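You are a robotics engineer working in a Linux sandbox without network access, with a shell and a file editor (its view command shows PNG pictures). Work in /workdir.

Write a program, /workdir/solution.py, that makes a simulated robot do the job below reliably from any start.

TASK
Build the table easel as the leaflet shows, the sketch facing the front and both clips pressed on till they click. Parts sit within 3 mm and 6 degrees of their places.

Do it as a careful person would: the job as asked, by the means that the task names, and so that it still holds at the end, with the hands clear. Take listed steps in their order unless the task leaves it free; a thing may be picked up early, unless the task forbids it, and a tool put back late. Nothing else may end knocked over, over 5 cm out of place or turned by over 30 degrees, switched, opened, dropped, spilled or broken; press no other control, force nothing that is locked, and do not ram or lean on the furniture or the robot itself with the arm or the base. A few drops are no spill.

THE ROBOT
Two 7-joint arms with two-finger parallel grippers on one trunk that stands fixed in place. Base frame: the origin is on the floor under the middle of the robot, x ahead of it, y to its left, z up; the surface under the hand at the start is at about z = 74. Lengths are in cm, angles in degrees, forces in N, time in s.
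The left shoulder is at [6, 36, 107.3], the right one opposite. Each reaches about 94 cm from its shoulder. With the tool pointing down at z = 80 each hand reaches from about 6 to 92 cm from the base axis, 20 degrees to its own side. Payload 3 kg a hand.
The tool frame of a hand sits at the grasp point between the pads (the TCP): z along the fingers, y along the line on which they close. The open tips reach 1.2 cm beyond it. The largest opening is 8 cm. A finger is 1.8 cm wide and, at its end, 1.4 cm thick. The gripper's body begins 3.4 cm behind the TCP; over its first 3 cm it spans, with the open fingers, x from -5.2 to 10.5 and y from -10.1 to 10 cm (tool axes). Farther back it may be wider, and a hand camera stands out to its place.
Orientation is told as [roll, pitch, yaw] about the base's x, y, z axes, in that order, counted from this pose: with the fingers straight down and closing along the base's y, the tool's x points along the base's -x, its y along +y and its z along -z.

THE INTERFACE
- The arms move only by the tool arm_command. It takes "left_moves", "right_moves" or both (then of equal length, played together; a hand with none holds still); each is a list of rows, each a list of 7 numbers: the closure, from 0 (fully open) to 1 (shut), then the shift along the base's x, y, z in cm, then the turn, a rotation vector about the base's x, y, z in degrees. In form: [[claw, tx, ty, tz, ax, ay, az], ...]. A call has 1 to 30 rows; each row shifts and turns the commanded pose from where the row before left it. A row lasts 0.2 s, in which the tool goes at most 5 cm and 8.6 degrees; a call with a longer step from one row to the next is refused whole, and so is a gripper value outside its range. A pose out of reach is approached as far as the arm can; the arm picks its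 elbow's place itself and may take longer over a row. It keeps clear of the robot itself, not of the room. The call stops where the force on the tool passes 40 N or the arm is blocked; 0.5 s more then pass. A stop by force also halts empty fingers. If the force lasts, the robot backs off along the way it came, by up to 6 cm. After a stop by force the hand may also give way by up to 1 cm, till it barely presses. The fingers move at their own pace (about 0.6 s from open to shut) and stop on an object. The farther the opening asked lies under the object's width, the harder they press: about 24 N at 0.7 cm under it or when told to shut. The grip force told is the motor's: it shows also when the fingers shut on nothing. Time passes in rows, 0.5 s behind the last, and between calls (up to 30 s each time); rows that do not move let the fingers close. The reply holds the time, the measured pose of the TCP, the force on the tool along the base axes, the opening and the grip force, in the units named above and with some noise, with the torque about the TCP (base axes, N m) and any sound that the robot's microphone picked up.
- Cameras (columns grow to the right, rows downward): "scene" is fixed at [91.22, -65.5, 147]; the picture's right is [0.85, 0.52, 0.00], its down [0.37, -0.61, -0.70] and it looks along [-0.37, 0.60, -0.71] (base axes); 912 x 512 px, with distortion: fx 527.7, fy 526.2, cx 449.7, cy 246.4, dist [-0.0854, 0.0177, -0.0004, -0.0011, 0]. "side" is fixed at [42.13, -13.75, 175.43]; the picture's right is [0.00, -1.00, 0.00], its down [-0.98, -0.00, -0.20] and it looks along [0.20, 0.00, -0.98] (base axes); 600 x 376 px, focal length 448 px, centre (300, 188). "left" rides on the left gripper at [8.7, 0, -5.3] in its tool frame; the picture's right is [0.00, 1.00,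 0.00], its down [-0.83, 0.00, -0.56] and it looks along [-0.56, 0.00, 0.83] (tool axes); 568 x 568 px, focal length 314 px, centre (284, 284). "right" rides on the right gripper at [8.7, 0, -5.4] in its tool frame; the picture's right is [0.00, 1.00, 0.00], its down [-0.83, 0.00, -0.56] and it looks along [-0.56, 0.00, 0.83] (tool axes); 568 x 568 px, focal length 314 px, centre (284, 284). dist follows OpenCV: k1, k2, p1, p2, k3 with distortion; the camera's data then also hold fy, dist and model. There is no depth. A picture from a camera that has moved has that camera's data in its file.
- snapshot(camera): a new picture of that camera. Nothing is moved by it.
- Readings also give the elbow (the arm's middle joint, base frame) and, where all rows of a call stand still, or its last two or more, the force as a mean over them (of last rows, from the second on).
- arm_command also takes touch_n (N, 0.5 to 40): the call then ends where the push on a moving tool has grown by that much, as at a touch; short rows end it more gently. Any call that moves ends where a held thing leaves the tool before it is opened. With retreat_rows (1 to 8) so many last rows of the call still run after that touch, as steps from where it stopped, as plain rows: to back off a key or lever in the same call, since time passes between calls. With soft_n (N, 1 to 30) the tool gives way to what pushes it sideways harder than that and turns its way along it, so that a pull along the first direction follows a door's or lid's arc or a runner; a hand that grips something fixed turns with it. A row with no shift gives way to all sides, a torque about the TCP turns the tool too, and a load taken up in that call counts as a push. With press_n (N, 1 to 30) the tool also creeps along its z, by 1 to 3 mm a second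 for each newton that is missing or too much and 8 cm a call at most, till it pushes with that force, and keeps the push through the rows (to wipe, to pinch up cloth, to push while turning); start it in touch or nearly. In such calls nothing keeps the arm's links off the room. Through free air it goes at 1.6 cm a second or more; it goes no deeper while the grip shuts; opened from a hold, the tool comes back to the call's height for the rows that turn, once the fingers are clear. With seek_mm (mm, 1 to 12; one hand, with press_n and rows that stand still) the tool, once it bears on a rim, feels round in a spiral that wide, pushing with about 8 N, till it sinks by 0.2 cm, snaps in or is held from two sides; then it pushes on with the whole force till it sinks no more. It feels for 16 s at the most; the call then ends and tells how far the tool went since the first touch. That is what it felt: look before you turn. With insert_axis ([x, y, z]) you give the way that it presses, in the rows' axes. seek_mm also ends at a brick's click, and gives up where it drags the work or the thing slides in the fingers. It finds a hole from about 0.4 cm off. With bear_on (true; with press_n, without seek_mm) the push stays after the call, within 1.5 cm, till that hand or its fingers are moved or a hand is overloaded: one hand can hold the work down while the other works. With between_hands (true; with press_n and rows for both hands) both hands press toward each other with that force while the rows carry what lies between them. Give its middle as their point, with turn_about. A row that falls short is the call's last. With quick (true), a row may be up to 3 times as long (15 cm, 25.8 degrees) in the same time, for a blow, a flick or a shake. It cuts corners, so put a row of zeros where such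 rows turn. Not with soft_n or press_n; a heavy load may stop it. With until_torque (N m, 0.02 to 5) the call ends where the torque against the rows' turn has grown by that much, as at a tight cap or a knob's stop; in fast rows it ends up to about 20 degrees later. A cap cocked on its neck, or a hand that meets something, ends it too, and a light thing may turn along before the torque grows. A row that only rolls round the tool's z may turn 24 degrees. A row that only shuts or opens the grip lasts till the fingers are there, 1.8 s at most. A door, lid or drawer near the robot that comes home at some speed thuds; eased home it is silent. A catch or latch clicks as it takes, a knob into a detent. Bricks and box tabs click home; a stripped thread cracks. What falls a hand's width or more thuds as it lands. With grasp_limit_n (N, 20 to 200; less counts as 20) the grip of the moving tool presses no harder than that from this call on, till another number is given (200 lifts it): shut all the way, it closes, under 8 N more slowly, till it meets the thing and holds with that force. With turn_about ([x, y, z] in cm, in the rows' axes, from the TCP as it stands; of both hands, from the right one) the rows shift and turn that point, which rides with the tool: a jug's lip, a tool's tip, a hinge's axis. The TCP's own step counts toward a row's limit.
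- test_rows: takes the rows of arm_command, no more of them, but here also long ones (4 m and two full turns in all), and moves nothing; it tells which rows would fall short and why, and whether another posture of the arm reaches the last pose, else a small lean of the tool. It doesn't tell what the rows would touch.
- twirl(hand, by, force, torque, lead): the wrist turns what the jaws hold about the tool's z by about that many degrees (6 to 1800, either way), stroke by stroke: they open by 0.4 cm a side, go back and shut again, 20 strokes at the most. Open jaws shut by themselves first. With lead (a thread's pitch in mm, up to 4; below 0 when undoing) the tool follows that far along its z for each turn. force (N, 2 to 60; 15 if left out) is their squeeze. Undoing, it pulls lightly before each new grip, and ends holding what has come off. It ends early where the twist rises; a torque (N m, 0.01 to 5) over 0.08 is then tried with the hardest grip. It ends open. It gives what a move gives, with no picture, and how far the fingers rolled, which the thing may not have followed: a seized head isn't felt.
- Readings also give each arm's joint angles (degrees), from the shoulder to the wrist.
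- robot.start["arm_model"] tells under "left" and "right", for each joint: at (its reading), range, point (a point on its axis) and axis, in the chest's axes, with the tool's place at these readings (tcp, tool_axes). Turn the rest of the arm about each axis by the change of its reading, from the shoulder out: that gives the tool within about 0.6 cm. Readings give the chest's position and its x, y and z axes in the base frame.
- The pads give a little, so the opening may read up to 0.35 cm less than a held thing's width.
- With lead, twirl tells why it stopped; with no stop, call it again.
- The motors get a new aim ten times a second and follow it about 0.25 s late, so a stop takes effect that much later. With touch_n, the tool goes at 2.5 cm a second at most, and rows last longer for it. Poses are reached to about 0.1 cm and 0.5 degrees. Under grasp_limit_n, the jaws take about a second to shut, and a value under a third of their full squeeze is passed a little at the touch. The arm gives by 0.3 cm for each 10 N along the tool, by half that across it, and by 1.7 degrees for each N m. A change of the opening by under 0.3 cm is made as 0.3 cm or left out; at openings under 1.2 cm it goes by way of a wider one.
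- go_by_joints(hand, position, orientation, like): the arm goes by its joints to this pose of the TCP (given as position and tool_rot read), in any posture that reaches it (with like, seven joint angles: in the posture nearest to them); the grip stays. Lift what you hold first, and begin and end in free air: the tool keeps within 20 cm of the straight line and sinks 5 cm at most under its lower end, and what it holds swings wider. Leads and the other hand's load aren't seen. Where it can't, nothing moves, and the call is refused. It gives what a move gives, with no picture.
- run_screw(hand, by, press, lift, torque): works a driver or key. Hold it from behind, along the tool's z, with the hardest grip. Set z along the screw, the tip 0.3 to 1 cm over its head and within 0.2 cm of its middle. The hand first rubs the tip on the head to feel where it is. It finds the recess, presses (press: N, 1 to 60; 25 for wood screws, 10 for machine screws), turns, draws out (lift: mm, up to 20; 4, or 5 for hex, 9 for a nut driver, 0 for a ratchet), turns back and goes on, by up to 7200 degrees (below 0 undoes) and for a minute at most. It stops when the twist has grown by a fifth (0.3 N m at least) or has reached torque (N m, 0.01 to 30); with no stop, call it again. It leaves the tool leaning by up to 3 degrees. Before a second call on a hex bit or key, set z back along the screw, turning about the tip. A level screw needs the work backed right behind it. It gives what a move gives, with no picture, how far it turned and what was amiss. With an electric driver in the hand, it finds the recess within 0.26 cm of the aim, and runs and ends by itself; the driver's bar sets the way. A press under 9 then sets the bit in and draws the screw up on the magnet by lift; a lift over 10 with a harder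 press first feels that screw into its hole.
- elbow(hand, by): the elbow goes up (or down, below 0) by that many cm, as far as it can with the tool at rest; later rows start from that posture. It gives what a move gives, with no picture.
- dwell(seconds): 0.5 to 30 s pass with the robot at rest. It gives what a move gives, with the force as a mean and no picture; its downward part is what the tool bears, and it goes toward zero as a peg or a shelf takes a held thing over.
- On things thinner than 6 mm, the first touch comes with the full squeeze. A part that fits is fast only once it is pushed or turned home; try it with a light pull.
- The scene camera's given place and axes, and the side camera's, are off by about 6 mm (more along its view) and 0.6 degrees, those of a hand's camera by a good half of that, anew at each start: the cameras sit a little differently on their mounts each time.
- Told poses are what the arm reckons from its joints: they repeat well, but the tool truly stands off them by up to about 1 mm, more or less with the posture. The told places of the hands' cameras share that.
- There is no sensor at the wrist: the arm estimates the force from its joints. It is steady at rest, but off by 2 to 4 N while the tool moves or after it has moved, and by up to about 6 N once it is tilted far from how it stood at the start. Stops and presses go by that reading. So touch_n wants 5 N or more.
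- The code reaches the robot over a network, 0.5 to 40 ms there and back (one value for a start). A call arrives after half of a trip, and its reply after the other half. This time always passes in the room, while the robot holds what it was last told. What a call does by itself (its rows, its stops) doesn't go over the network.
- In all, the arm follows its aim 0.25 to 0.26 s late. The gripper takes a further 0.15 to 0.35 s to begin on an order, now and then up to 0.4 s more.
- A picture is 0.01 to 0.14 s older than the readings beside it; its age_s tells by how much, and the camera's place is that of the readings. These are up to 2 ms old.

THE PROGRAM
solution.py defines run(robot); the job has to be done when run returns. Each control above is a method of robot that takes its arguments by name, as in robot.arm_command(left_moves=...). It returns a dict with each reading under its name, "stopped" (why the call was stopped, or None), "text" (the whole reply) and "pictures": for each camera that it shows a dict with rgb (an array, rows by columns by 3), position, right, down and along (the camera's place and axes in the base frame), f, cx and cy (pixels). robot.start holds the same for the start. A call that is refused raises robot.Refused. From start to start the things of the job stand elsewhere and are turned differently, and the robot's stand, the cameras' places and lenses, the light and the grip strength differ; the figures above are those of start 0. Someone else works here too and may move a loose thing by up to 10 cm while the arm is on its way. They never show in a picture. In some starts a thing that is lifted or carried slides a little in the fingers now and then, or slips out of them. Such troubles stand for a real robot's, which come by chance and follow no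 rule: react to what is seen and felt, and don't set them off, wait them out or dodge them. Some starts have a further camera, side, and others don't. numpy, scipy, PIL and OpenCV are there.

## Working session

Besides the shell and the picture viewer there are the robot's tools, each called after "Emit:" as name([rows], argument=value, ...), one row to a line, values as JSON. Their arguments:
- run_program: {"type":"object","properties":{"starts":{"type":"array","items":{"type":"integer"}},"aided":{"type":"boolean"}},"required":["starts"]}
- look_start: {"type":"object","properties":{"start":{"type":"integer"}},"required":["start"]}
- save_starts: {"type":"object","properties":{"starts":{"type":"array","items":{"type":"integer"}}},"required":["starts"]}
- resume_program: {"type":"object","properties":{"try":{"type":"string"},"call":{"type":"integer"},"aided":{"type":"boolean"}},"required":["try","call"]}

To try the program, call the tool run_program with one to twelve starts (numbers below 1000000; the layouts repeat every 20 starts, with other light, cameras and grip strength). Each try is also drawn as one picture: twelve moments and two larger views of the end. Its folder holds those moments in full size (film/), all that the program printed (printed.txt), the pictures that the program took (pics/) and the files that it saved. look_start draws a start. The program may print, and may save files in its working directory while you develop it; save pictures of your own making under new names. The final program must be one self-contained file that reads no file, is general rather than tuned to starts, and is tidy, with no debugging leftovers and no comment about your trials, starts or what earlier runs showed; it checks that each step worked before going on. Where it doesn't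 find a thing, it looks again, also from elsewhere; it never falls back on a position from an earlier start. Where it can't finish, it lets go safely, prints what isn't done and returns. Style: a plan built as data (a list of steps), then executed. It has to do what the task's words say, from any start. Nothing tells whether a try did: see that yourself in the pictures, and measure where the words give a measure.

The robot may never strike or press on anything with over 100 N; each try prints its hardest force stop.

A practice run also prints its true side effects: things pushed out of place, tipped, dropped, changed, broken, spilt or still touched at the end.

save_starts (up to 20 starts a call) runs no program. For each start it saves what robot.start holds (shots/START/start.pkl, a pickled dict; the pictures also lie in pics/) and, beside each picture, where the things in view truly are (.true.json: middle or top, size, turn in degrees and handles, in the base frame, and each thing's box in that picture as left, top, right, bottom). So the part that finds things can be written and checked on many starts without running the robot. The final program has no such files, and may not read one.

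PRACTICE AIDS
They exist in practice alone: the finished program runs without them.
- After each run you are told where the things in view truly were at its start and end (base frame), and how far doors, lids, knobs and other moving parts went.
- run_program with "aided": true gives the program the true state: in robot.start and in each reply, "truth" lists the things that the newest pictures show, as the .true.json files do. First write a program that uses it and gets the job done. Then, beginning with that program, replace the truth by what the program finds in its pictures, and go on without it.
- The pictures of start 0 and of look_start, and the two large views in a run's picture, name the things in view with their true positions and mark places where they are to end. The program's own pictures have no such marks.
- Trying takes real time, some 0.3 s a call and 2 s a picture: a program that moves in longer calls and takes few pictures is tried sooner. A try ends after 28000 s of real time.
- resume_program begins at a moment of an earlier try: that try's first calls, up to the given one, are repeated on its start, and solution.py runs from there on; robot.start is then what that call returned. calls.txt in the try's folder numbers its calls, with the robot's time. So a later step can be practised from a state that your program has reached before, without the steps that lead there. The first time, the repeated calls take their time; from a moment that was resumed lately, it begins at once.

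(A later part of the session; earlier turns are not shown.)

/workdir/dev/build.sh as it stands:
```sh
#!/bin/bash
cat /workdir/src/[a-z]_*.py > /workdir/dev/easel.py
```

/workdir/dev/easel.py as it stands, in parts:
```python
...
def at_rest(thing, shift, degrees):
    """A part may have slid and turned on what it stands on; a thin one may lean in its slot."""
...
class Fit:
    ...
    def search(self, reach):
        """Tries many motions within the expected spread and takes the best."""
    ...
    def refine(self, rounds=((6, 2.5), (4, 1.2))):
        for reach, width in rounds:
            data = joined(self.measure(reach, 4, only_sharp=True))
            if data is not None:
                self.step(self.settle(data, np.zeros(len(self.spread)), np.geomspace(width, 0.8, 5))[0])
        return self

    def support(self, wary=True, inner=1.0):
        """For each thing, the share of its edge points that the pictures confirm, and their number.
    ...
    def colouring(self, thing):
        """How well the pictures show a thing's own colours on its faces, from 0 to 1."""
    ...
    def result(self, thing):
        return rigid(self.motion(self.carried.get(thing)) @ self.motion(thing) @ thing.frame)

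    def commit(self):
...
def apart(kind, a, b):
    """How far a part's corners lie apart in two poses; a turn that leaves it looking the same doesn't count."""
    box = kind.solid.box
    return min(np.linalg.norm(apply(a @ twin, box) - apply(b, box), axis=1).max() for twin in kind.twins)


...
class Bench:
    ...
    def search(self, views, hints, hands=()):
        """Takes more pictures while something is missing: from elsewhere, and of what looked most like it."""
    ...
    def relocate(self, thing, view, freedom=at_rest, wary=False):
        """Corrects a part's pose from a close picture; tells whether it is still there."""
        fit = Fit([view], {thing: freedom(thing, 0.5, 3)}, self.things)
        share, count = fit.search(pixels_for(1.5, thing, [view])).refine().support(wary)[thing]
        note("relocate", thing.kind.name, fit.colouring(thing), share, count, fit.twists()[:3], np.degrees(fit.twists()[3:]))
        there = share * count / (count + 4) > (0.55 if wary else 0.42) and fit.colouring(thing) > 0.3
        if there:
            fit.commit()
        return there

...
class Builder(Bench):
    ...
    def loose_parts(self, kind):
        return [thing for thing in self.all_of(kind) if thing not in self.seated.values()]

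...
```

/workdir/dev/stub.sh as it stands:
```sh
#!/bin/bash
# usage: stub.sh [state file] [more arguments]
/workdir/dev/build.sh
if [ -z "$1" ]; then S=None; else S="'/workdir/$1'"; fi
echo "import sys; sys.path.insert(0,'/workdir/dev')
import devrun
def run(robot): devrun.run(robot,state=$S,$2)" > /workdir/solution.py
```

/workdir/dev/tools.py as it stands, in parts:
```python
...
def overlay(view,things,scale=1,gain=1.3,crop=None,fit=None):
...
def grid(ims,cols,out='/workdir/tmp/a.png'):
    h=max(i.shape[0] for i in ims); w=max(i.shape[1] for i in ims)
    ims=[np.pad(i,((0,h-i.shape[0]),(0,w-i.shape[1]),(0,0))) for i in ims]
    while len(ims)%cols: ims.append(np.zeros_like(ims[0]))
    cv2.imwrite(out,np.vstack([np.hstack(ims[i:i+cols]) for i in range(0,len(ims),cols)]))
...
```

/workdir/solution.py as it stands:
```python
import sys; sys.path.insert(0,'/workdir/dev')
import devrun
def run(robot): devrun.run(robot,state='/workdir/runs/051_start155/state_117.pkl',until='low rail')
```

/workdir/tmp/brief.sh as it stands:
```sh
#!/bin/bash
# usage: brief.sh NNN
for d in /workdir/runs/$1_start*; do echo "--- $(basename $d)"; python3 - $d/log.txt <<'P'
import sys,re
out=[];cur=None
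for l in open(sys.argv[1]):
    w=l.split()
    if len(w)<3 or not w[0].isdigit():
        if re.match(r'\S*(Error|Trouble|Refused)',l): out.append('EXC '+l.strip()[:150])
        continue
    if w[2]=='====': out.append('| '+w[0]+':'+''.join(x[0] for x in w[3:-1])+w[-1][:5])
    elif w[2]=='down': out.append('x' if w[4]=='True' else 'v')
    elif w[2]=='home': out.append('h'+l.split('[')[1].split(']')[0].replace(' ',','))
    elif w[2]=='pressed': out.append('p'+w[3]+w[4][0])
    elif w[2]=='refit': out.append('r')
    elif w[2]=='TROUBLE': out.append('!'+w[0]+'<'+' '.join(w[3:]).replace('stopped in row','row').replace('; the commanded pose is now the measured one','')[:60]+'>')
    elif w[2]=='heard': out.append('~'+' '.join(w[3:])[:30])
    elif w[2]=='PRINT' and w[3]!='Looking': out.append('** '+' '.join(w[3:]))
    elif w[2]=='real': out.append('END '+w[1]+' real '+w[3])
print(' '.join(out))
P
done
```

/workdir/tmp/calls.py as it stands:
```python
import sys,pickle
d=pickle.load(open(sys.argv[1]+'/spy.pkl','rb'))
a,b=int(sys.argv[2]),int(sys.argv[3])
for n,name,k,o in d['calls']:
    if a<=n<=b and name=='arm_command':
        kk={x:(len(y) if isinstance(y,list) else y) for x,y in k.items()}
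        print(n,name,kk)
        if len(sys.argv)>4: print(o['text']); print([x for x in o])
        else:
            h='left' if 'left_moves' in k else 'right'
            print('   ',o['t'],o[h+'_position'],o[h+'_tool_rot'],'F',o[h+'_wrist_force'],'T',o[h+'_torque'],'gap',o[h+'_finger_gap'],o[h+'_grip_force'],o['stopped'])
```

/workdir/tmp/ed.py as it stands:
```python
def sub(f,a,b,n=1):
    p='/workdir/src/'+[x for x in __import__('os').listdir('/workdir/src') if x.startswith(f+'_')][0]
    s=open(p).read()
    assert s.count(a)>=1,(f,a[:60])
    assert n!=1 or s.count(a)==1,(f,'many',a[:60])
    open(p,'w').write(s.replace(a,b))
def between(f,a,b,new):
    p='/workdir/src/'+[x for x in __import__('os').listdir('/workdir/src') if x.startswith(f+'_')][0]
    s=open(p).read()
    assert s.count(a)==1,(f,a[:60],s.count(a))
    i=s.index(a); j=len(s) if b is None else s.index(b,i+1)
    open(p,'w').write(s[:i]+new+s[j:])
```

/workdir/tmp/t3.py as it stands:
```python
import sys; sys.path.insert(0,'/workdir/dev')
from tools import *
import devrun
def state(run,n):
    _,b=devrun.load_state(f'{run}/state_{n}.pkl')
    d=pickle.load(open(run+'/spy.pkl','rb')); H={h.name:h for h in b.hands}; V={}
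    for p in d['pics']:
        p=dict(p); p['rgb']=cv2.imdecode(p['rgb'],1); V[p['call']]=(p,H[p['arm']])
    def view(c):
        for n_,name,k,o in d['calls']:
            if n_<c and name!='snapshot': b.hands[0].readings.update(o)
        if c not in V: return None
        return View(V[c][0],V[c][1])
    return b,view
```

```bash
cd /workdir; cut -c1-220 runs/052_start155/log.txt | grep -v "measure\| at \|seated" | head -120
```

```text
117 190s ==== right side
117 190s way right side drag right [2.36 0.9 0.16] 0 17 [46.08 -10.69 74.96] None
122 209s relocate side 0.94 0.44 267 [-0.16 -0.46 0.04] [-0.08 0.2 0.03]
122 209s PRINT Looking again, because the part is not where it was.
122 209s TROUBLE the part is not where it was
158 254s seeking side 6 False 0.65
158 254s seeking side 14 False 0.65
158 254s seeking side 6 True 0.94
158 254s reconsider side 0.65 0.94
158 254s moved [62.51 -17.83 76.03] [0.98 0 0.21]
158 254s ==== right side
158 254s way right side drag right [2.47 0.88 6.35] 0 0 [67.43 -11.44 74.43] None
164 274s relocate side 0.97 0.93 388 [-0.03 0.03 0.04] [-0.22 -0.43 -0.05]
170 282s relocate side 0.93 0.36 319 [-0.8 0.73 0.08] [0.05 0.07 5.84]
170 282s PRINT Looking again, because the part did not follow the fingers.
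170 282s TROUBLE the part did not follow the fingers
206 326s seeking side 6 False 0.6
206 326s seeking side 14 False 0.6
206 326s seeking side 6 True 0.92
206 326s reconsider side 0.14 0.92
206 326s moved [64.18 -17.58 76.02] [0.98 0 0.21]
206 326s ==== right side
206 326s way right side set down right [0 0 1.5] 2.9 0 [50 -44.4 74] None
212 352s relocate ledge 0.78 0.76 432.5 [0.01 0.07 -0.07] [0.01 0.03 -0.06]
215 355s relocate ledge 0.76 0.39 367.5 [-0.01 -0.02 0.01] [0.01 -0.19 0]
216 357s PRINT Looking again, because the fingers did not get round the part.
216 357s TROUBLE the fingers did not get round the part
253 403s seeking ledge 2 False 0.83
253 403s reconsider ledge 0.83 0.83
253 403s ==== right side
253 403s way right side set down right [0 0 1.5] 2.9 0 [49.6 -45.2 74] None
259 426s relocate ledge 0.76 0.71 433 [0.01 -0.02 0.01] [0 -0.06 0.04]
262 429s relocate ledge 0.75 0.36 335 [0.03 0.01 0.02] [0.01 -0.21 -0.01]
263 431s PRINT Looking again, because the fingers did not get round the part.
263 431s TROUBLE the fingers did not get round the part
300 478s seeking ledge 2 False 0.81
300 478s reconsider ledge 0.81 0.81
300 478s ==== right side
300 478s way right side set down right [0 0 1.5] 2.9 0 [49.6 -44 74] None
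305 494s relocate ledge 0.88 0.78 432.5 [-0.11 -0.11 0.08] [0.01 0.14 0.05]
308 497s relocate ledge 0.68 0.42 346 [0.02 0.03 0] [0 0.06 -0.12]
309 499s PRINT Looking again, because the fingers did not get round the part.
309 499s TROUBLE the fingers did not get round the part
345 540s seeking ledge 2 False 0.83
345 540s reconsider ledge 0.83 0.83
345 540s ==== right side
345 540s way right side set down right [0 0 1.5] 2.9 0 [50.8 -45.2 74] None
350 556s relocate ledge 0.86 0.78 422 [0.01 0.01 -0.02] [0.01 0.01 0.01]
353 560s relocate ledge 0.49 0.31 349.5 [-0.01 0.01 0.01] [0 0.02 -0.06]
354 561s PRINT Looking again, because the fingers did not get round the part.
354 561s TROUBLE the fingers did not get round the part
390 602s seeking ledge 2 False 0.82
390 602s reconsider ledge 0.82 0.82
390 602s ==== right side
390 602s way right side set down right [-4 0 1.5] 2.9 0 [49.6 -42.8 74] None
396 626s relocate ledge 0.59 0.71 438.5 [0.04 0.11 0] [0.02 0.07 0.02]
399 628s relocate ledge 0.25 0.3 322 [-0.02 0.02 0.01] [0.03 0.01 -0.04]
400 630s PRINT Looking again, because the fingers did not get round the part.
400 630s TROUBLE the fingers did not get round the part
437 676s seeking ledge 2 False 0.82
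437 676s reconsider ledge 0.82 0.82
437 676s ==== right side
437 676s way right side set down right [-4 0 1.5] 2.9 0 [49.6 -43.2 74] None
443 699s relocate ledge 0.6 0.64 438.5 [-0.01 0 0.01] [0.02 0.02 0.06]
446 703s relocate ledge 0.27 0.33 321.5 [0.02 0.01 0.01] [0.03 0 -0.13]
447 704s PRINT Looking again, because the fingers did not get round the part.
447 704s TROUBLE the fingers did not get round the part
484 753s seeking ledge 2 False 0.83
484 753s reconsider ledge 0.83 0.83
484 753s ==== right side
484 753s way right side set down right [-4 0 1.5] 2.9 0 [49.6 -45.2 74] None
489 770s relocate ledge 0.88 0.79 334 [0.01 -0.07 0] [0 0.01 0]
492 774s relocate ledge 0.67 0.4 308 [0.14 -0.02 0.02] [0.01 0.19 -0.19]
493 775s PRINT Looking again, because the fingers did not get round the part.
493 775s TROUBLE the fingers did not get round the part
529 816s seeking ledge 2 False 0.82
529 816s reconsider ledge 0.82 0.82
529 816s ==== right side
529 816s way right side set down right [-4 0 1.5] 2.9 0 [50 -45.2 74] None
534 833s relocate ledge 0.88 0.8 317.5 [0.02 0.01 0.01] [0.01 0.03 -0.12]
537 836s relocate ledge 0.61 0.38 308 [0.14 -0.03 0.01] [0.01 0.16 -0.07]
538 837s PRINT Looking again, because the fingers did not get round the part.
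538 837s TROUBLE the fingers did not get round the part
574 881s seeking ledge 2 False 0.83
574 881s reconsider ledge 0.83 0.83
574 881s ==== right side
574 881s way right side set down right [4 0 1.5] 2.9 0 [50.8 -47.2 74] None
580 904s relocate ledge 0.84 0.81 325 [-0.05 0.06 -0.02] [0.01 -0.02 -0.1]
583 908s relocate ledge 0.77 0.34 306.5 [0.02 0 0.03] [0.02 -0.02 0.1]
584 909s PRINT Looking again, because the fingers did not get round the part.
584 909s TROUBLE the fingers did not get round the part
621 955s seeking ledge 2 False 0.83
621 955s reconsider ledge 0.83 0.83
621 955s ==== right side
621 955s way right side set down right [4 0 1.5] 2.9 0 [49.6 -46.8 74] None
627 978s relocate ledge 0.84 0.78 332 [0.04 0 -0.02] [0 -0.03 -0.01]
630 981s relocate ledge 0.76 0.32 329 [-0.02 0.01 0.03] [0.02 -0.01 0.07]
631 983s PRINT Looking again, because the fingers did not get round the part.
631 983s TROUBLE the fingers did not get round the part
668 1028s seeking ledge 2 False 0.82
668 1028s reconsider ledge 0.82 0.82
668 1028s ==== right side
668 1028s way right side set down right [4 0 1.5] 2.9 0 [50 -44.4 74] None
673 1046s relocate ledge 0.76 0.74 438.5 [-0.04 -0.09 0.01] [0.04 0.05 0.08]
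676 1050s relocate ledge 0.53 0.48 320 [0.02 0 0.04] [0.03 -0.13 0.09]
678 1052s gripped 2.89 35.1 [-0.1 0.9 -0.2]
689 1064s relocate ledge 0.92 0.95 438.5 [-0.06 -0.03 0] [0.04 0.05 -0.07]
689 1064s ==== right side
689 1064s way right side drag right [2.37 0.89 6.31] 0 0 [56.06 -12.19 74.47] None
692 1074s relocate side 0.99 0.88 377 [0.04 -0.01 -0.01] [0.18 -0.13 -0.25]
699 1087s relocate side 0.16 0.14 355 [-1.11 0.97 0] [0.06 -0.03 -3.31]
699 1087s PRINT Looking again, because the part did not follow the fingers.
699 1087s TROUBLE the part did not follow the fingers
735 1130s seeking side 6 False 0.02
735 1130s seeking side 14 False 0.96
735 1130s reconsider side 0.01 0.96
735 1130s moved [58.63 -18.95 74.46] [1 0 0]
739 1142s PRINT Not done: right side, low rail, top rail, ledge, board, left clip, right clip, cup.
739 1142s TRUE les [0.06 -0.03 0.01] ris [-11.94 -0.03 0.01] lor [8.52 10.84 -2.53] tor [8.52 13.44 -12.93] lel [-43.56 20.79 -3.72] bob [-30.86 -5.82 -4.64] lec [-21.08 -0.97 -15.61] ric [-32.08 -0.97 -15.61] cuc [-29.0
739 1142s real 1055.92
```

```bash
cd /workdir; cat > tmp/q17.py <<'E'
import sys; sys.path.insert(0,'/workdir/tmp')
from t3 import *
b,view=state('runs/052_start155',253)
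t=b.loose_parts(LEDGE)[0]
ims=[]
for c in (259,262,399):
    v=view(c); f=Fit([v],{t:at_rest(t,.5,3)},b.things).search(30).refine(); print(f.support(False)[t],f.support(False,0.3)[t],f.colouring(t)); f.commit()
    ims+=[overlay(v,[],0.76,gain=1.0)]; ims+=[overlay(v,[t],0.76,gain=2)]
grid(ims[::2]+ims[1::2],3)
E
python3 tmp/q17.py; grep -h "relocate" runs/04[6-9]_*/log.txt runs/05[01]_*/log.txt | awk '{print $4,$6,$5}' | sort -k1,1 -k2,2n | awk '{c[$1]++; if(c[$1]<=14) s[$1]=s[$1]" "$2"/"$3} END{for(k in s) print k,c[k],s[k]}'
```

```text
(np.float64(0.7147806004618936), np.float64(433.0)) (np.float64(0.848526387936943), np.float64(433.0)) 0.7643212715568516
(np.float64(0.3641791044776119), np.float64(335.0)) (np.float64(0.5386313465783664), np.float64(335.0)) 0.751206811120161
(np.float64(0.3010920436817472), np.float64(320.5)) (np.float64(0.4269911504424779), np.float64(320.5)) 0.24762948235273768
side 232  0.38/0.96 0.38/0.96 0.39/0.96 0.4/0.96 0.41/0.95 0.41/0.96 0.41/0.96 0.42/0.96 0.42/0.96 0.43/0.96 0.45/0.94 0.45/0.96 0.49/0.95 0.51/0.96
ledge 125  0/0 0/0 0.06/0.24 0.48/0.45 0.49/0.22 0.54/0.28 0.61/0.78 0.68/0.65 0.68/0.99 0.69/0.82 0.69/0.88 0.69/0.91 0.72/0.88 0.72/0.9
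clip 196  0.56/0.6 0.62/0.63 0.62/0.65 0.63/0.61 0.64/0.78 0.65/0.68 0.66/0.92 0.67/0.71 0.67/0.8 0.68/0.73 0.69/0.58 0.7/0.59 0.7/0.69 0.7/0.87
board 98  0.65/0.94 0.68/0.82 0.69/0.35 0.7/0.49 0.74/0.91 0.76/0.49 0.76/0.55 0.76/0.85 0.78/0.87 0.8/0.82 0.81/0.98 0.82/0.45 0.82/0.5 0.82/0.93
rail 246  0.08/0.62 0.17/0.46 0.22/0.09 0.69/0.91 0.74/0.99 0.77/0.93 0.79/0.96 0.8/0.79 0.8/0.89 0.84/0.84 0.84/0.91 0.84/0.96 0.85/0.73 0.85/0.88
cup 147  0/0 0.26/0.97 0.35/0.83 0.37/0.78 0.39/0.89 0.4/0.86 0.41/0.83 0.41/0.87 0.41/0.89 0.42/0.79 0.43/0.82 0.46/0.98 0.47/0.99 0.48/0.96
```

View /workdir/tmp/a.png

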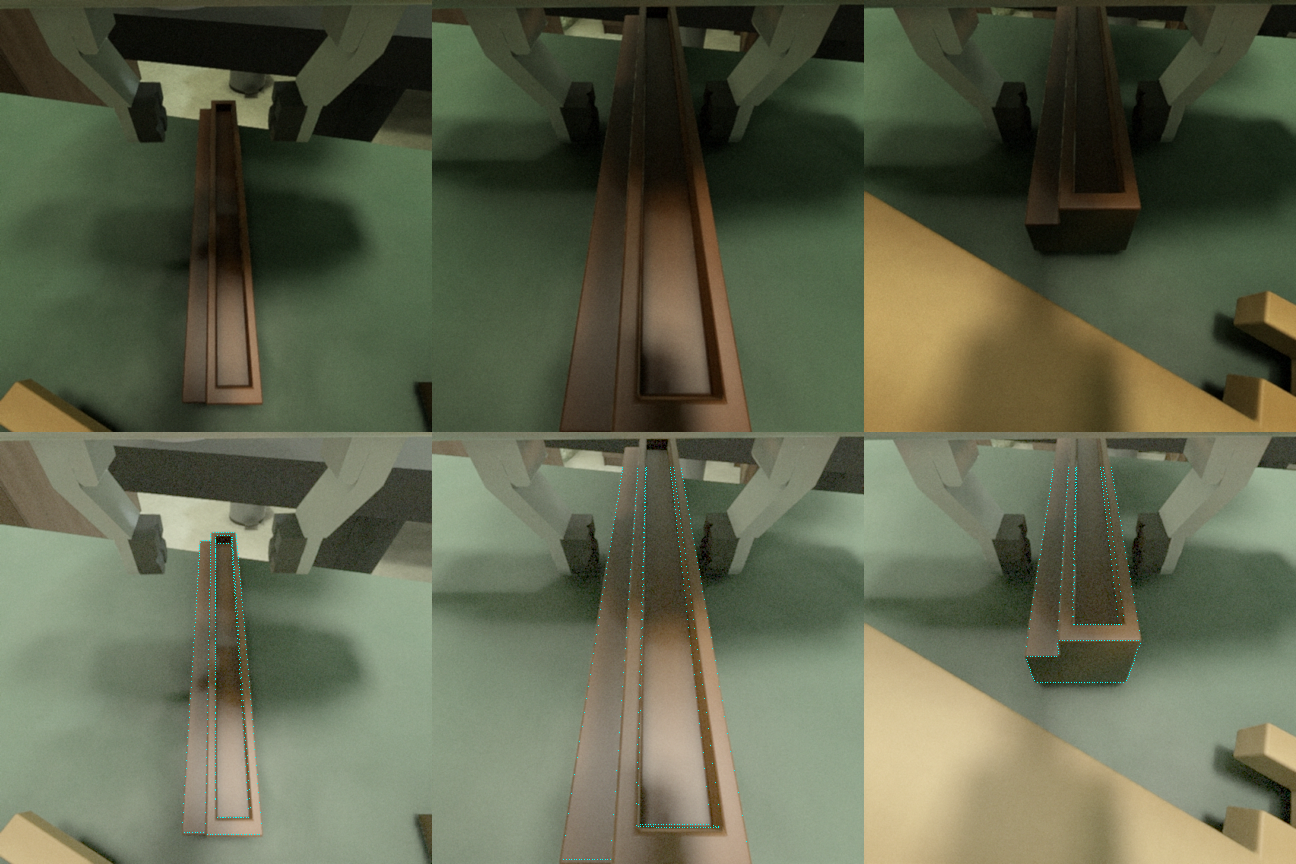

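```bash
cd /workdir; cat > tmp/edit22.py <<'E'
from ed import *
sub('i','''        """Corrects a part's pose from a close picture; tells whether it is still there."""
''','''        """Corrects a part's pose from a close picture; tells whether it is still there.

        Few edges show in a hand's shadow. Unless wary, these will do if they lie just where they were expected.
        """
''')
sub('i','''        there = share * count / (count + 4) > (0.55 if wary else 0.42) and fit.colouring(thing) > 0.3
''','''        share *= count / (count + 4)
        there = share > (0.55 if wary else 0.42) and fit.colouring(thing) > 0.3
        there |= share > 0.22 and not wary and apart(thing.kind, fit.result(thing), thing.pose) < 0.35
''')
E
cd tmp && python3 edit22.py; cd ..; dev/stub.sh runs/052_start155/state_689.pkl; sed -n 687,691p runs/052_start155/calls.txt; wc -l runs/052_start155/calls.txt; tmp/brief.sh 051 | sed 's/ h[-0-9.,]* / /g; s/~snap //g' | cut -c1-900
```

```text
687 1063.1 s arm_command
688 1064.2 s arm_command
689 1064.2 s snapshot
690 1070.2 s test_rows
691 1074.1 s arm_command
739 runs/052_start155/calls.txt
--- 051_start155
| 24:lside !39<row 28 (left hand): the held thing left the tool> | 78:lside r r v | 117:rside !122<the part is not where it was> | 158:rside !163<the part is not where it was> | 199:rside !204<the part is not where it was> | 240:rside !245<the part is not where it was> | 281:rside !286<the part is not where it was> | 322:rside !327<the part is not where it was> | 363:rside !368<the part is not where it was> | 404:rside !409<the part is not where it was> | 445:rside !450<the part is not where it was> | 486:rside !491<the part is not where it was> | 527:rside !532<the part is not where it was> | 568:rside !573<the part is not where it was>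 | 610:rside !615<the part is not where it was> | 652:rside !657<the part is not where it was> ** Not done: right side, low rail, top rail, ledge, board, left clip, right clip, cup. END 1146s real 1921.36
--- 051_start157
| 24:rside v | 63:lside v | 101:lrail v v v v | 154:trail v v v v v | 218:ledge r v v v | 270:board v | 309:lclip !329<there is no room for the hand at the seat> | 336:lclip | 347:lclip v v p18T | 395:rclip r r v x x v p18T | 462:cup v ** The easel is built. END 656s real 1586.07
--- 051_start167
| 24:rside v | 63:lside r v | 101:lrail v v v x v | 163:trail v v v v | 216:ledge v v | 259:board v | 298:lclip v v p18T r | 349:rclip r v x v p18T | 406:cup v ** The easel is built. END 639s real 1510.78
--- 051_start168
| 24:lside v | 63:rside v | 101:lrail v v v v | 154:trail v v v v | 207:ledge v v | 250:board v | 289:rclip v v v v v r p18T r r | 367:lclip v v p18T r | 419:cup r v ** The easel is built. END 646s real 1559.55
--- 051_start170
| 24:lside v | 64:rside r v | 104:lrail v v v v v | 163:trail v v v v v v | 236:ledge !245<the fingers did not get round the part> | 280:ledge | 302:ledge v v h-0.06,-0.01 | 348:board v r | 387:rclip r v x x r v p18T | 457:lclip v v p18T | 508:cup v ** The easel is built. END 790s real 1770.84
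--- 051_start171
| 24:rside v | 63:lside v | 101:lrail v v v v | 154:trail v v v v v v v | 225:ledge r v v | 270:board v | 308:lclip v v v p18T | 364:rclip v v p18T | 418:cup v ** The easel is built. END 625s real 1494.44
--- 051_start172
| 24:rside v | 63:lside v | 101:lrail v v v v | 154:trail v v v v | 207:ledge v v | 251:board v | 290:lclip v v p18T | 336:rclip v v p18T | 390:cup | 411:cup v ** The easel is built. END 638s real 1487.64
--- 051_start176
| 24:rside v | 63:lside v | 101:lrail v v v v | 154:trail !167<the part did not follow the fingers> | 203:trail ~thud, thud !215<the part did not follow the fingers> | 293:trail !293<the rail is not to be seen> | 357:trail !357<the rail is not to be seen> | 421:trail !421<the rail is not to be seen> | 485:trail !485<the rail is not to be seen> ** Not done: top rail, ledge, board, left clip, right clip, cup. END 1207s real 2184.28
--- 051_start179
| 24:rside v | 63:lside v | 101:lrail v v v v | 154:trail r v v v v | 207:ledge v v r | 250:board v | 288:lclip v v p18T | 333:rclip v x v p18T r | 398:cup v ** The easel is built. END 576s real 1393.75
--- 051_start180
| 24:rside v | 63:lside v | 101:lrail v v v v v | 159:trail v v v x v | 221:ledge !230<the fingers did not get round the part> | 266:ledge !275<the fingers did not get round the part> | 311:ledge r | 332:ledge r v v | 375:board r v | 413:lclip v v p18T | 458:rclip v v p18T | 503:cup v ** The easel is built. END 802s real 1687.83
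--- 051_start181
| 24:rside v | 63:lside v | 101:lrail v v v v v v v | 178:trail v v v v | 231:ledge r v v | 275:board v | 314:lclip v v p18T | 359:rclip v x v p18T | 424:cup v r ** The easel is built. END 593s real 1494.85
--- 051_start182
| 24:rside v | 63:lside v | 102:lrail v v v v | 155:trail v v v v v v | 218:ledge v v | 261:board v | 299:lclip v r v v p18T | 352:rclip v v p18F p30T r | 405:cup r r v ** The easel is built. END 593s real 1460.21
```

```bash
cd /workdir; for r in 051_start170:236,246 051_start180:221,276 051_start157:309,336; do d=${r%:*}; a=${r#*:}; echo == $d; awk -v a=${a%,*} -v b=${a#*,} '$1>=a && $1<=b' runs/$d/log.txt | grep -v "seeking\|seated" | cut -c1-200; done; python3 tmp/calls.py runs/051_start170 241 246;  python3 tmp/calls.py runs/051_start180 226 231
```

```text
== 051_start170
236 314s measure si 0.92/206.0 si 0.91/218.0 ra 0.96/220.5 ba 0.83/502.0 [-0.04 0.04 0.02]
236 314s released 0.98 [-0.04 -0.01 0.05 -0.15 -0.04 -0.11]
236 314s ==== ledge
236 314s way ledge hand over right [8.48 -0.06 1.15] 2.3 34.62 [46.14 -1.06 107.2] [-8.8 0 1.5]
241 332s relocate ledge 0.82 0.69 139 [0.07 -0.31 0] [-0.2 0.03 0.02]
244 336s relocate ledge 0 0 0 [0 0 0] [0 0 0]
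245 337s PRINT Looking again, because the fingers did not get round the part.
245 337s TROUBLE the fingers did not get round the part
== 051_start180
221 286s measure si 0.89/298.0 si 0.93/316.0 ra 0.95/212.5 ba 0.73/411.5 [-0.02 0.06 0.07]
221 286s released 0.91 [0.01 -0.03 0.02 -0.31 -0.03 -0.23]
221 286s ==== ledge
221 286s way ledge set down right [-8.3 0 1.5] 2.9 0 [45.2 -46.8 74] None
226 311s relocate ledge 0.8 0.94 309.5 [0.07 0.12 0.01] [0.01 0 0]
229 314s relocate ledge 0.22 0.49 156 [0.01 0.02 0.04] [0.01 0.01 0.03]
230 316s PRINT Looking again, because the fingers did not get round the part.
230 316s TROUBLE the fingers did not get round the part
266 362s reconsider ledge 0.83 0.83
266 362s measure si 0.96/1278.0 si 0.93/863.5 ra 0.96/762.5 ra 0.92/1127.0 ba 0.92/2659.5 [0.02 -0.02 0.04]
266 362s ==== ledge
266 362s way ledge set down right [-8.3 0 1.5] 2.9 0 [44 -47.2 74] None
271 389s relocate ledge 0.83 0.94 308.5 [0.01 0.01 0.03] [0 -0.08 -0.01]
274 393s relocate ledge 0.28 0.54 156 [0 0.03 0.05] [0 0.07 0.1]
275 394s PRINT Looking again, because the fingers did not get round the part.
275 394s TROUBLE the fingers did not get round the part
== 051_start157
309 377s measure si 0.92/99.0 si 0.86/106.5 ra 0.99/114.5 ra 0.93/181.0 le 0.86/466.0 ba 0.83/385.0 [0.08 -0.07 -0.09]
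309 377s released 0.96 [0 0.08 -0.05 0.22 0.07 -0.24]
309 377s ==== left clip
309 377s way left clip put in right [0 0 2] 1.3 19.37 [63.91 8.34 92.28] None
314 386s relocate clip 0.89 0.97 61 [-0.18 0.01 0.02] [0.4 0.01 0.41]
317 389s relocate clip 0.69 0.7 97 [0 0.09 0.04] [0.9 0 -1.15]
319 391s gripped 1.25 43.3 [-2.4 0.8 -0.4]
324 397s measure si 0.90/70.5 si 0.00/0 ra 1.00/140.0 ra 0.99/146.5 le 0.84/192.0 bo 0.83/294.5 ba 0.85/86.0
324 397s measure si 0.87/68.5 si 0.00/0 ra 1.00/90.0 ra 0.99/146.5 le 0.89/194.0 bo 0.83/292.5 ba 0.84/87.0 cl 0.83/96.0
324 397s at [6.74] [[0.03 -0.89]] 0
327 403s watcher [-1.35 -26.98 1.69] 45.92
329 403s measure si 0.94/93.5 si 0.89/19.0 ra 1.00/90.0 ra 1.00/146.5 le 0.90/436.0 bo 0.82/644.5 ba 0.85/260.0 [0.04 0 -0.15]
329 403s measure si 0.96/91.0 si 0.89/19.0 ra 1.00/90.0 ra 1.00/146.5 le 0.90/436.0 bo 0.70/579.0 ba 0.87/260.0 cl 0.87/147.5 [0.04 0.01 -0.05]
329 403s at [6.9] [[0.33 -0.95]] 0
329 403s PRINT Looking again, because there is no room for the hand at the seat.
329 403s TROUBLE there is no room for the hand at the seat
334 409s watcher [-7.83 -25.76 2.6] 45.92
336 409s ==== left clip
336 409s way left clip set down right [-0.37 -0.01 1.73] 1.3 7.49 [48.8 -14 74] None
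242 arm_command {'right_moves': 2}
    333.3 [32.29, -5.92, 79.04] [0.0, 8.0, 88.0] F [1.0, -0.5, 1.3] T [-0.1, 0.15, -0.26] gap 3.89 0.0 None
243 arm_command {'right_moves': 8, 'touch_n': 8}
    335.5 [32.35, -6.44, 75.58] [0.0, 8.0, 88.0] F [1.0, 2.1, 0.0] T [-0.41, 0.05, -0.12] gap 3.89 0.0 None
245 arm_command {'right_moves': 5}
    337.1 [32.38, -5.6, 81.52] [0.0, 8.0, 88.0] F [-0.3, 1.0, -0.9] T [-0.23, -0.06, -0.25] gap 3.89 0.1 None
246 arm_command {'left_moves': 2}
    338.0 [35.99, 56.01, 112.92] [0.0, 0.0, -0.1] F [0.6, -0.7, -1.2] T [-0.15, 0.15, 0.13] gap 1.94 0.1 None
227 arm_command {'right_moves': 2}
    312.2 [47.39, -21.38, 79.04] [-0.1, -0.1, 94.1] F [-0.6, 2.3, 2.3] T [-0.12, -0.01, 0.2] gap 4.5 0.1 None
228 arm_command {'right_moves': 9, 'touch_n': 8}
    314.5 [47.45, -21.47, 75.54] [-0.1, -0.1, 94.1] F [-1.1, 3.1, 3.1] T [-0.28, -0.26, 0.22] gap 4.5 0.3 None
230 arm_command {'right_moves': 4}
    316.0 [47.38, -21.44, 81.51] [-0.1, -0.1, 94.1] F [0.7, 1.1, 1.7] T [0.0, 0.06, -0.18] gap 4.5 0.1 None
231 arm_command {'left_moves': 2}
    316.9 [35.99, 55.98, 112.97] [-0.1, 0.0, 0.1] F [-0.4, 0.3, 0.6] T [-0.03, -0.02, 0.0] gap 1.85 0.1 None
```

Emit:
resume_program(try="052_start155", call=689, aided=true)

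```text
start 155: the program ran to its end; ended at 2340 s after 636 calls; force stops 0; side effects: none; picture: runs/053_start155/film.png
truly, at the start (base frame, cm): easel base middle [61.8, 3.3, 75.0], turned 96.0 degrees; easel side middle [69.0, 30.2, 82.1], turned -90.0 degrees; easel side middle [69.0, 22.2, 82.1], turned -90.0 degrees; cross rail middle [44.8, 27.1, 75.4], turned 54.0 degrees; cross rail middle [45.6, 7.6, 75.4], turned 61.0 degrees; pencil ledge middle [48.9, -19.7, 75.1], turned -167.0 degrees; drawing board middle [71.6, -29.2, 82.2], turned -85.0 degrees; stump cup middle [79.0, -14.8, 77.0], turned 41.0 degrees; board clip middle [64.1, -25.7, 77.9], turned -85.0 degrees; board clip middle [64.8, -33.7, 77.9], turned -85.0 degrees; board holder middle [67.6, -29.5, 76.0], turned -85.0 degrees; slotted rack middle [64.0, 26.2, 74.9], turned -90.0 degrees; brown mailer left inner wall middle [54.6, -51.6, 74.1], turned to 0.0 degrees (shut 90.0, open 0.0); eraser pack middle [72.0, -47.0, 74.9], turned -83.0 degrees; brown mailer left wall top middle [54.6, -54.5, 74.1], turned to 0.0 degrees (shut 90.0, open 0.0); brown mailer left outer wall middle [54.6, -57.5, 74.1], turned to -0.0 degrees (shut 90.0, open 0.0)
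truly, at the end (base frame, cm): easel base middle [61.8, 3.3, 75.0], turned 96.0 degrees; easel side middle [62.7, -5.1, 82.3], turned 96.0 degrees; easel side middle [61.5, 6.8, 82.3], turned 96.0 degrees; cross rail middle [59.9, 0.6, 88.4], turned -84.0 degrees; cross rail middle [57.4, 0.4, 78.0], turned -84.0 degrees; pencil ledge middle [66.1, 1.3, 78.9], turned 96.0 degrees; drawing board middle [62.7, 1.0, 86.8], turned 96.0 degrees; stump cup middle [79.0, -14.8, 77.0], turned 41.0 degrees; board clip middle [59.7, 6.2, 93.5], turned -84.0 degrees; board clip middle [107.4, -14.0, 74.6], turned -1.0 degrees; slotted rack middle [64.0, 26.2, 74.9], turned -90.0 degrees
truly, parts that move: brown mailer left inner wall turns from 90 (shut) to 0 (open) degrees: 0 at the start, 0 to 0 on the way, 0 at the end; brown mailer left wall top turns from 90 (shut) to 0 (open) degrees: 0 at the start, 0 to 0 on the way, -0 at the end; brown mailer left outer wall turns from 90 (shut) to 0 (open) degrees: -0 at the start, -0 to -0 on the way, -0 at the end; brown mailer left back ear turns from 90 (shut) to 0 (open) degrees: 0 at the start, 0 to 0 on the way, -0 at the end; brown mailer left front ear turns from 90 (shut) to 0 (open) degrees: -0 at the start, -0 to -0 on the way, -0 at the end; brown mailer front wall turns from 90 (shut) to 0 (open) degrees: 0 at the start, 0 to 0 on the way, 0 at the end; brown mailer left lid wing turns from 90 (shut) to 0 (open) degrees: -0 at the start, -0 to -0 on the way, -0 at the end
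Not done: left clip, cup.
```

```bash
cd /workdir; tmp/brief.sh 053 | sed 's/ h[-0-9.,]* / /g'; awk '/==== (left|right) clip/{f=1} f' runs/053_start155/log.txt | grep -v "seated" | cut -c1-200 | head -120
```

```text
--- 053_start155
| 689:rside !699<the part did not follow the fingers> | 735:rside | 764:rside v | 790:lrail v v v v | 844:trail v v v v | 897:ledge v v | 940:board v | 978:rclip v r x v ~snap p18T r | 1031:lclip ~thud !1046<row 13 (right hand): the held thing left the tool> | 1113:lclip !1113<the clip is not to be seen> | 1165:lclip !1165<the clip is not to be seen> | 1217:lclip !1217<the clip is not to be seen> | 1269:lclip !1269<the clip is not to be seen> ** Not done: left clip, cup. END 2340s real 1627.58
978 1452s ==== right clip
978 1452s way right clip put in right [0 0 2] 1.3 19.41 [60.23 6.04 92.15] None
983 1462s relocate clip 0.97 0.82 65.5 [0.07 0 0] [-0.48 0.01 0.15]
986 1465s relocate clip 0.63 0.81 105 [-0.02 -0.1 0.01] [-1.29 0.02 0.46]
988 1467s gripped 1.25 35.6 [-0.1 1.4 -0.2]
993 1474s measure si 0.93/43.0 si 0.79/59.5 ra 0.99/112.0 ra 0.78/164.0 le 0.65/228.0 bo 0.72/277.5 ba 0.76/178.0
993 1474s measure si 0.93/43.0 si 0.78/57.5 ra 0.99/112.0 ra 0.79/164.0 le 0.67/228.0 bo 0.72/275.5 ba 0.76/178.0 cl 0.82/90.0
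993 1474s at [6.64] [[0.07 -1.03]] 0
996 1482s watcher [4.09 -26.76 1.21] 45.46
998 1482s measure si 0.94/63.0 si 0.70/78.0 ra 0.98/112.0 ra 0.84/165.0 le 0.80/457.5 bo 0.79/577.5 ba 0.75/400.5 [0.13 -0.04 -0.08]
998 1482s measure si 0.94/63.0 si 0.69/78.0 ra 0.98/112.0 ra 0.84/165.0 le 0.80/457.5 bo 0.79/584.5 ba 0.75/400.5 cl 0.76/129.5 [0.04 0.02 0]
998 1482s at [6.69] [[-0.05 -1.04]] 0
1002 1486s measure si 0.79/49.0 si 0.72/116.0 ra 1.00/107.0 ra 0.89/163.0 le 0.85/443.0 bo 0.88/483.0 ba 0.74/413.5 [0.11 -0.06 -0.05]
1002 1486s measure si 0.77/50.5 si 0.74/108.5 ra 1.00/107.0 ra 0.91/159.0 le 0.85/443.0 bo 0.87/481.0 ba 0.75/412.5 cl 0.85/141.5 [0.04 0.01 0.01]
1002 1486s at [2.4] [[0.06 -0.03]] 0
1002 1486s rim 1.48 0 [0 0]
1005 1490s down -0.35 False [1.12] [[-0.02 -0.05]] [0.1 -0.2 0.8]
1007 1490s measure si 0.76/53.0 si 0.85/111.5 ra 0.99/171.0 ra 0.91/164.0 le 0.86/438.0 bo 0.88/435.0 ba 0.71/408.5 [0.14 -0.08 -0.04]
1007 1490s refit clip 0.8 (0.86 113) [0 0.04 0] [0.9 0.13 0.15]
1007 1490s measure si 0.81/54.0 si 0.85/111.5 ra 0.99/171.0 ra 0.89/164.0 le 0.87/436.0 bo 0.88/438.0 ba 0.71/408.5 cl 0.85/113.0 [0.02 0.02 -0.01]
1007 1490s at [1.1] [[0.01 -0.04]] 0
1007 1490s rim 0.5 0 [0 0]
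1010 1495s down -0.35 True [0.53] [[0 -0.14]] [-0.4 0.8 0]
1012 1495s measure si 0.87/46.0 si 0.83/134.5 ra 0.98/122.0 ra 0.89/162.0 le 0.90/396.0 bo 0.86/456.0 ba 0.73/407.5 [0.12 -0.08 -0.06]
1012 1495s measure si 0.83/47.0 si 0.84/135.5 ra 0.98/122.0 ra 0.89/162.0 le 0.90/397.0 bo 0.85/453.0 ba 0.72/407.5 cl 0.86/108.0 [0.03 0 0.02]
1012 1495s at [0.58] [[-0.02 -0.05]] 0
1012 1495s rim 0.5 0 [0 0]
1015 1496s measure si 0.85/46.0 si 0.89/115.5 ra 1.00/167.0 ra 0.84/163.5 le 0.84/447.0 bo 0.83/497.5 ba 0.73/407.5 [0.12 -0.08 -0.04]
1015 1496s measure si 0.85/46.0 si 0.88/116.5 ra 1.00/167.0 ra 0.84/163.5 le 0.84/447.0 bo 0.84/489.5 ba 0.73/407.5 cl 0.91/109.5 [0.03 0.03 -0.02]
1015 1496s at [0.92] [[0.03 -0.04]] 0
1018 1501s down -0.35 False [0.17] [[0.05 0.01]] [-0.4 -0.1 0.9]
1020 1501s measure si 0.82/40.0 si 0.81/136.5 ra 0.99/117.5 ra 0.87/155.0 le 0.91/393.0 bo 0.86/457.0 ba 0.71/407.5 [0.09 -0.08 -0.04]
1020 1501s measure si 0.83/40.0 si 0.81/136.5 ra 0.99/115.5 ra 0.87/155.0 le 0.91/393.0 bo 0.85/457.0 ba 0.70/407.5 cl 0.75/97.0 [0.01 0.02 -0.01]
1020 1501s at [0.25] [[0.01 -0.02]] 0
1022 1504s home 0 [0.22] [[0.03 -0.08]] [0.6 0.3 0.6] 0
1023 1507s heard snap
1023 1507s pressed 18 True [0.04] [[0.23 -0.29]] [-7.2 -1.3 16.7]
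1026 1508s measure si 0.70/23.0 si 0.84/138.5 ra 0.97/113.0 ra 0.92/153.0 le 0.91/396.5 bo 0.59/446.0 ba 0.70/398.0 [0.1 -0.03 -0.02]
1026 1508s refit clip 0.76 (0.82 101.5) [-0.01 0.05 0.01] [0.72 -0.21 0.01]
1026 1508s measure si 0.63/27.0 si 0.78/158.5 ra 0.97/113.0 ra 0.92/153.0 le 0.90/443.5 bo 0.64/451.0 ba 0.71/398.0 cl 0.81/102.5 [0.05 0.01 0.02]
1026 1508s at [0.1] [[0.07 -0.09]] 0
1026 1508s centre 0.04 0.11
1031 1513s measure si 0.86/58.0 si 0.81/87.5 ra 0.99/167.0 ra 0.94/166.0 le 0.75/508.0 bo 0.90/496.0 ba 0.74/417.5 [0.13 -0.09 -0.02]
1031 1513s released 0.93 [0.03 -0.05 0.07 -1.14 -0.11 0.13]
1031 1513s ==== left clip
1031 1513s way left clip put in right [0 0 2] 1.3 19.45 [61.41 -4.73 92.21] None
1037 1528s relocate clip 0.96 0.89 64.5 [0.11 -0.02 0] [-1.46 -0.01 0.52]
1040 1532s relocate clip 0.89 0.87 100 [0.03 0 -0.02] [-0.77 0.01 -0.37]
1042 1534s gripped 1.25 34.7 [0.4 2.1 0]
1046 1539s heard thud
1046 1539s PRINT Looking again, because stopped in row 13 (right hand): the held thing left the tool; the commanded pose is now the measured one.
1046 1539s TROUBLE stopped in row 13 (right hand): the held thing left the tool; the commanded pose is now the measured one
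1083 1583s seeking clip 3 False 0
1083 1583s seeking clip 14 False 0.05
1083 1583s seeking clip 3 True 0.05
1083 1583s seeking clip 16 True 0.1
1083 1583s seeking clip 8 True 0.1
1083 1583s measure si 0.89/679.0 si 0.88/415.0 ra 0.97/974.5 ra 0.91/729.0 le 0.72/1439.5 bo 0.74/1699.5 cl 0.91/227.5 ba 0.88/2253.5 [-0.05 -0.05 -0.11]
1083 1583s seeking clip 3 False 0
1083 1583s seeking clip 14 False 0.05
1083 1583s seeking clip 3 True 0.05
1083 1583s seeking clip 16 True 0.1
1083 1583s seeking clip 8 True 0.1
1092 1630s seeking clip 3 False 0
1092 1630s seeking clip 14 False 0.03
1092 1630s seeking clip 3 True 0.03
1092 1630s seeking clip 16 True 0.09
1092 1630s seeking clip 8 True 0.09
1104 1659s seeking clip 3 False 0
1104 1659s seeking clip 14 False 0.02
1104 1659s seeking clip 3 True 0.02
1104 1659s seeking clip 16 True 0.11
1104 1659s seeking clip 8 True 0.11
1113 1694s seeking clip 3 False 0
1113 1694s seeking clip 14 False 0.03
1113 1694s seeking clip 3 True 0.03
1113 1694s seeking clip 16 True 0.09
1113 1694s seeking clip 8 True 0.09
1113 1694s ==== left clip
1113 1694s PRINT Looking again, because the clip is not to be seen.
1113 1694s TROUBLE the clip is not to be seen
1135 1744s seeking clip 3 False 0
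1135 1744s seeking clip 10 False 0
1135 1744s seeking clip 3 True 0
1135 1744s seeking clip 16 True 0.12
1135 1744s seeking clip 8 True 0.12
1135 1744s measure si 0.91/376.5 si 0.88/325.0 ra 0.96/652.5 ra 0.94/492.5 le 0.74/1105.0 bo 0.76/1234.5 cl 0.91/223.5 ba 0.90/1729.5 [0.01 0.02 -0.03]
1135 1744s seeking clip 3 False 0
1135 1744s seeking clip 10 False 0
1135 1744s seeking clip 3 True 0
1135 1744s seeking clip 16 True 0.12
1135 1744s seeking clip 8 True 0.12
1144 1787s seeking clip 3 False 0
1144 1787s seeking clip 12 False 0
1144 1787s seeking clip 3 True 0
1144 1787s seeking clip 16 True 0.05
1144 1787s seeking clip 8 True 0.05
1156 1813s seeking clip 3 False 0
1156 1813s seeking clip 14 False 0
1156 1813s seeking clip 3 True 0
1156 1813s seeking clip 16 True 0.05
1156 1813s seeking clip 8 True 0.05
1165 1846s seeking clip 3 False 0
1165 1846s seeking clip 14 False 0
1165 1846s seeking clip 3 True 0
1165 1846s seeking clip 16 True 0.08
1165 1846s seeking clip 8 True 0.08
1165 1846s ==== left clip
1165 1846s PRINT Looking again, because the clip is not to be seen.
1165 1846s TROUBLE the clip is not to be seen
1187 1894s seeking clip 3 False 0
1187 1894s seeking clip 12 False 0
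1187 1894s seeking clip 3 True 0
1187 1894s seeking clip 16 True 0.11
1187 1894s seeking clip 8 True 0.11
1187 1894s measure si 0.93/371.0 si 0.89/322.5 ra 0.96/653.0 ra 0.93/512.0 le 0.74/1114.5 bo 0.76/1230.5 cl 0.93/227.5 ba 0.91/1732.0 [0 0.01 -0.03]
1187 1894s seeking clip 3 False 0
1187 1894s seeking clip 12 False 0
1187 1894s seeking clip 3 True 0
1187 1894s seeking clip 16 True 0.12
```

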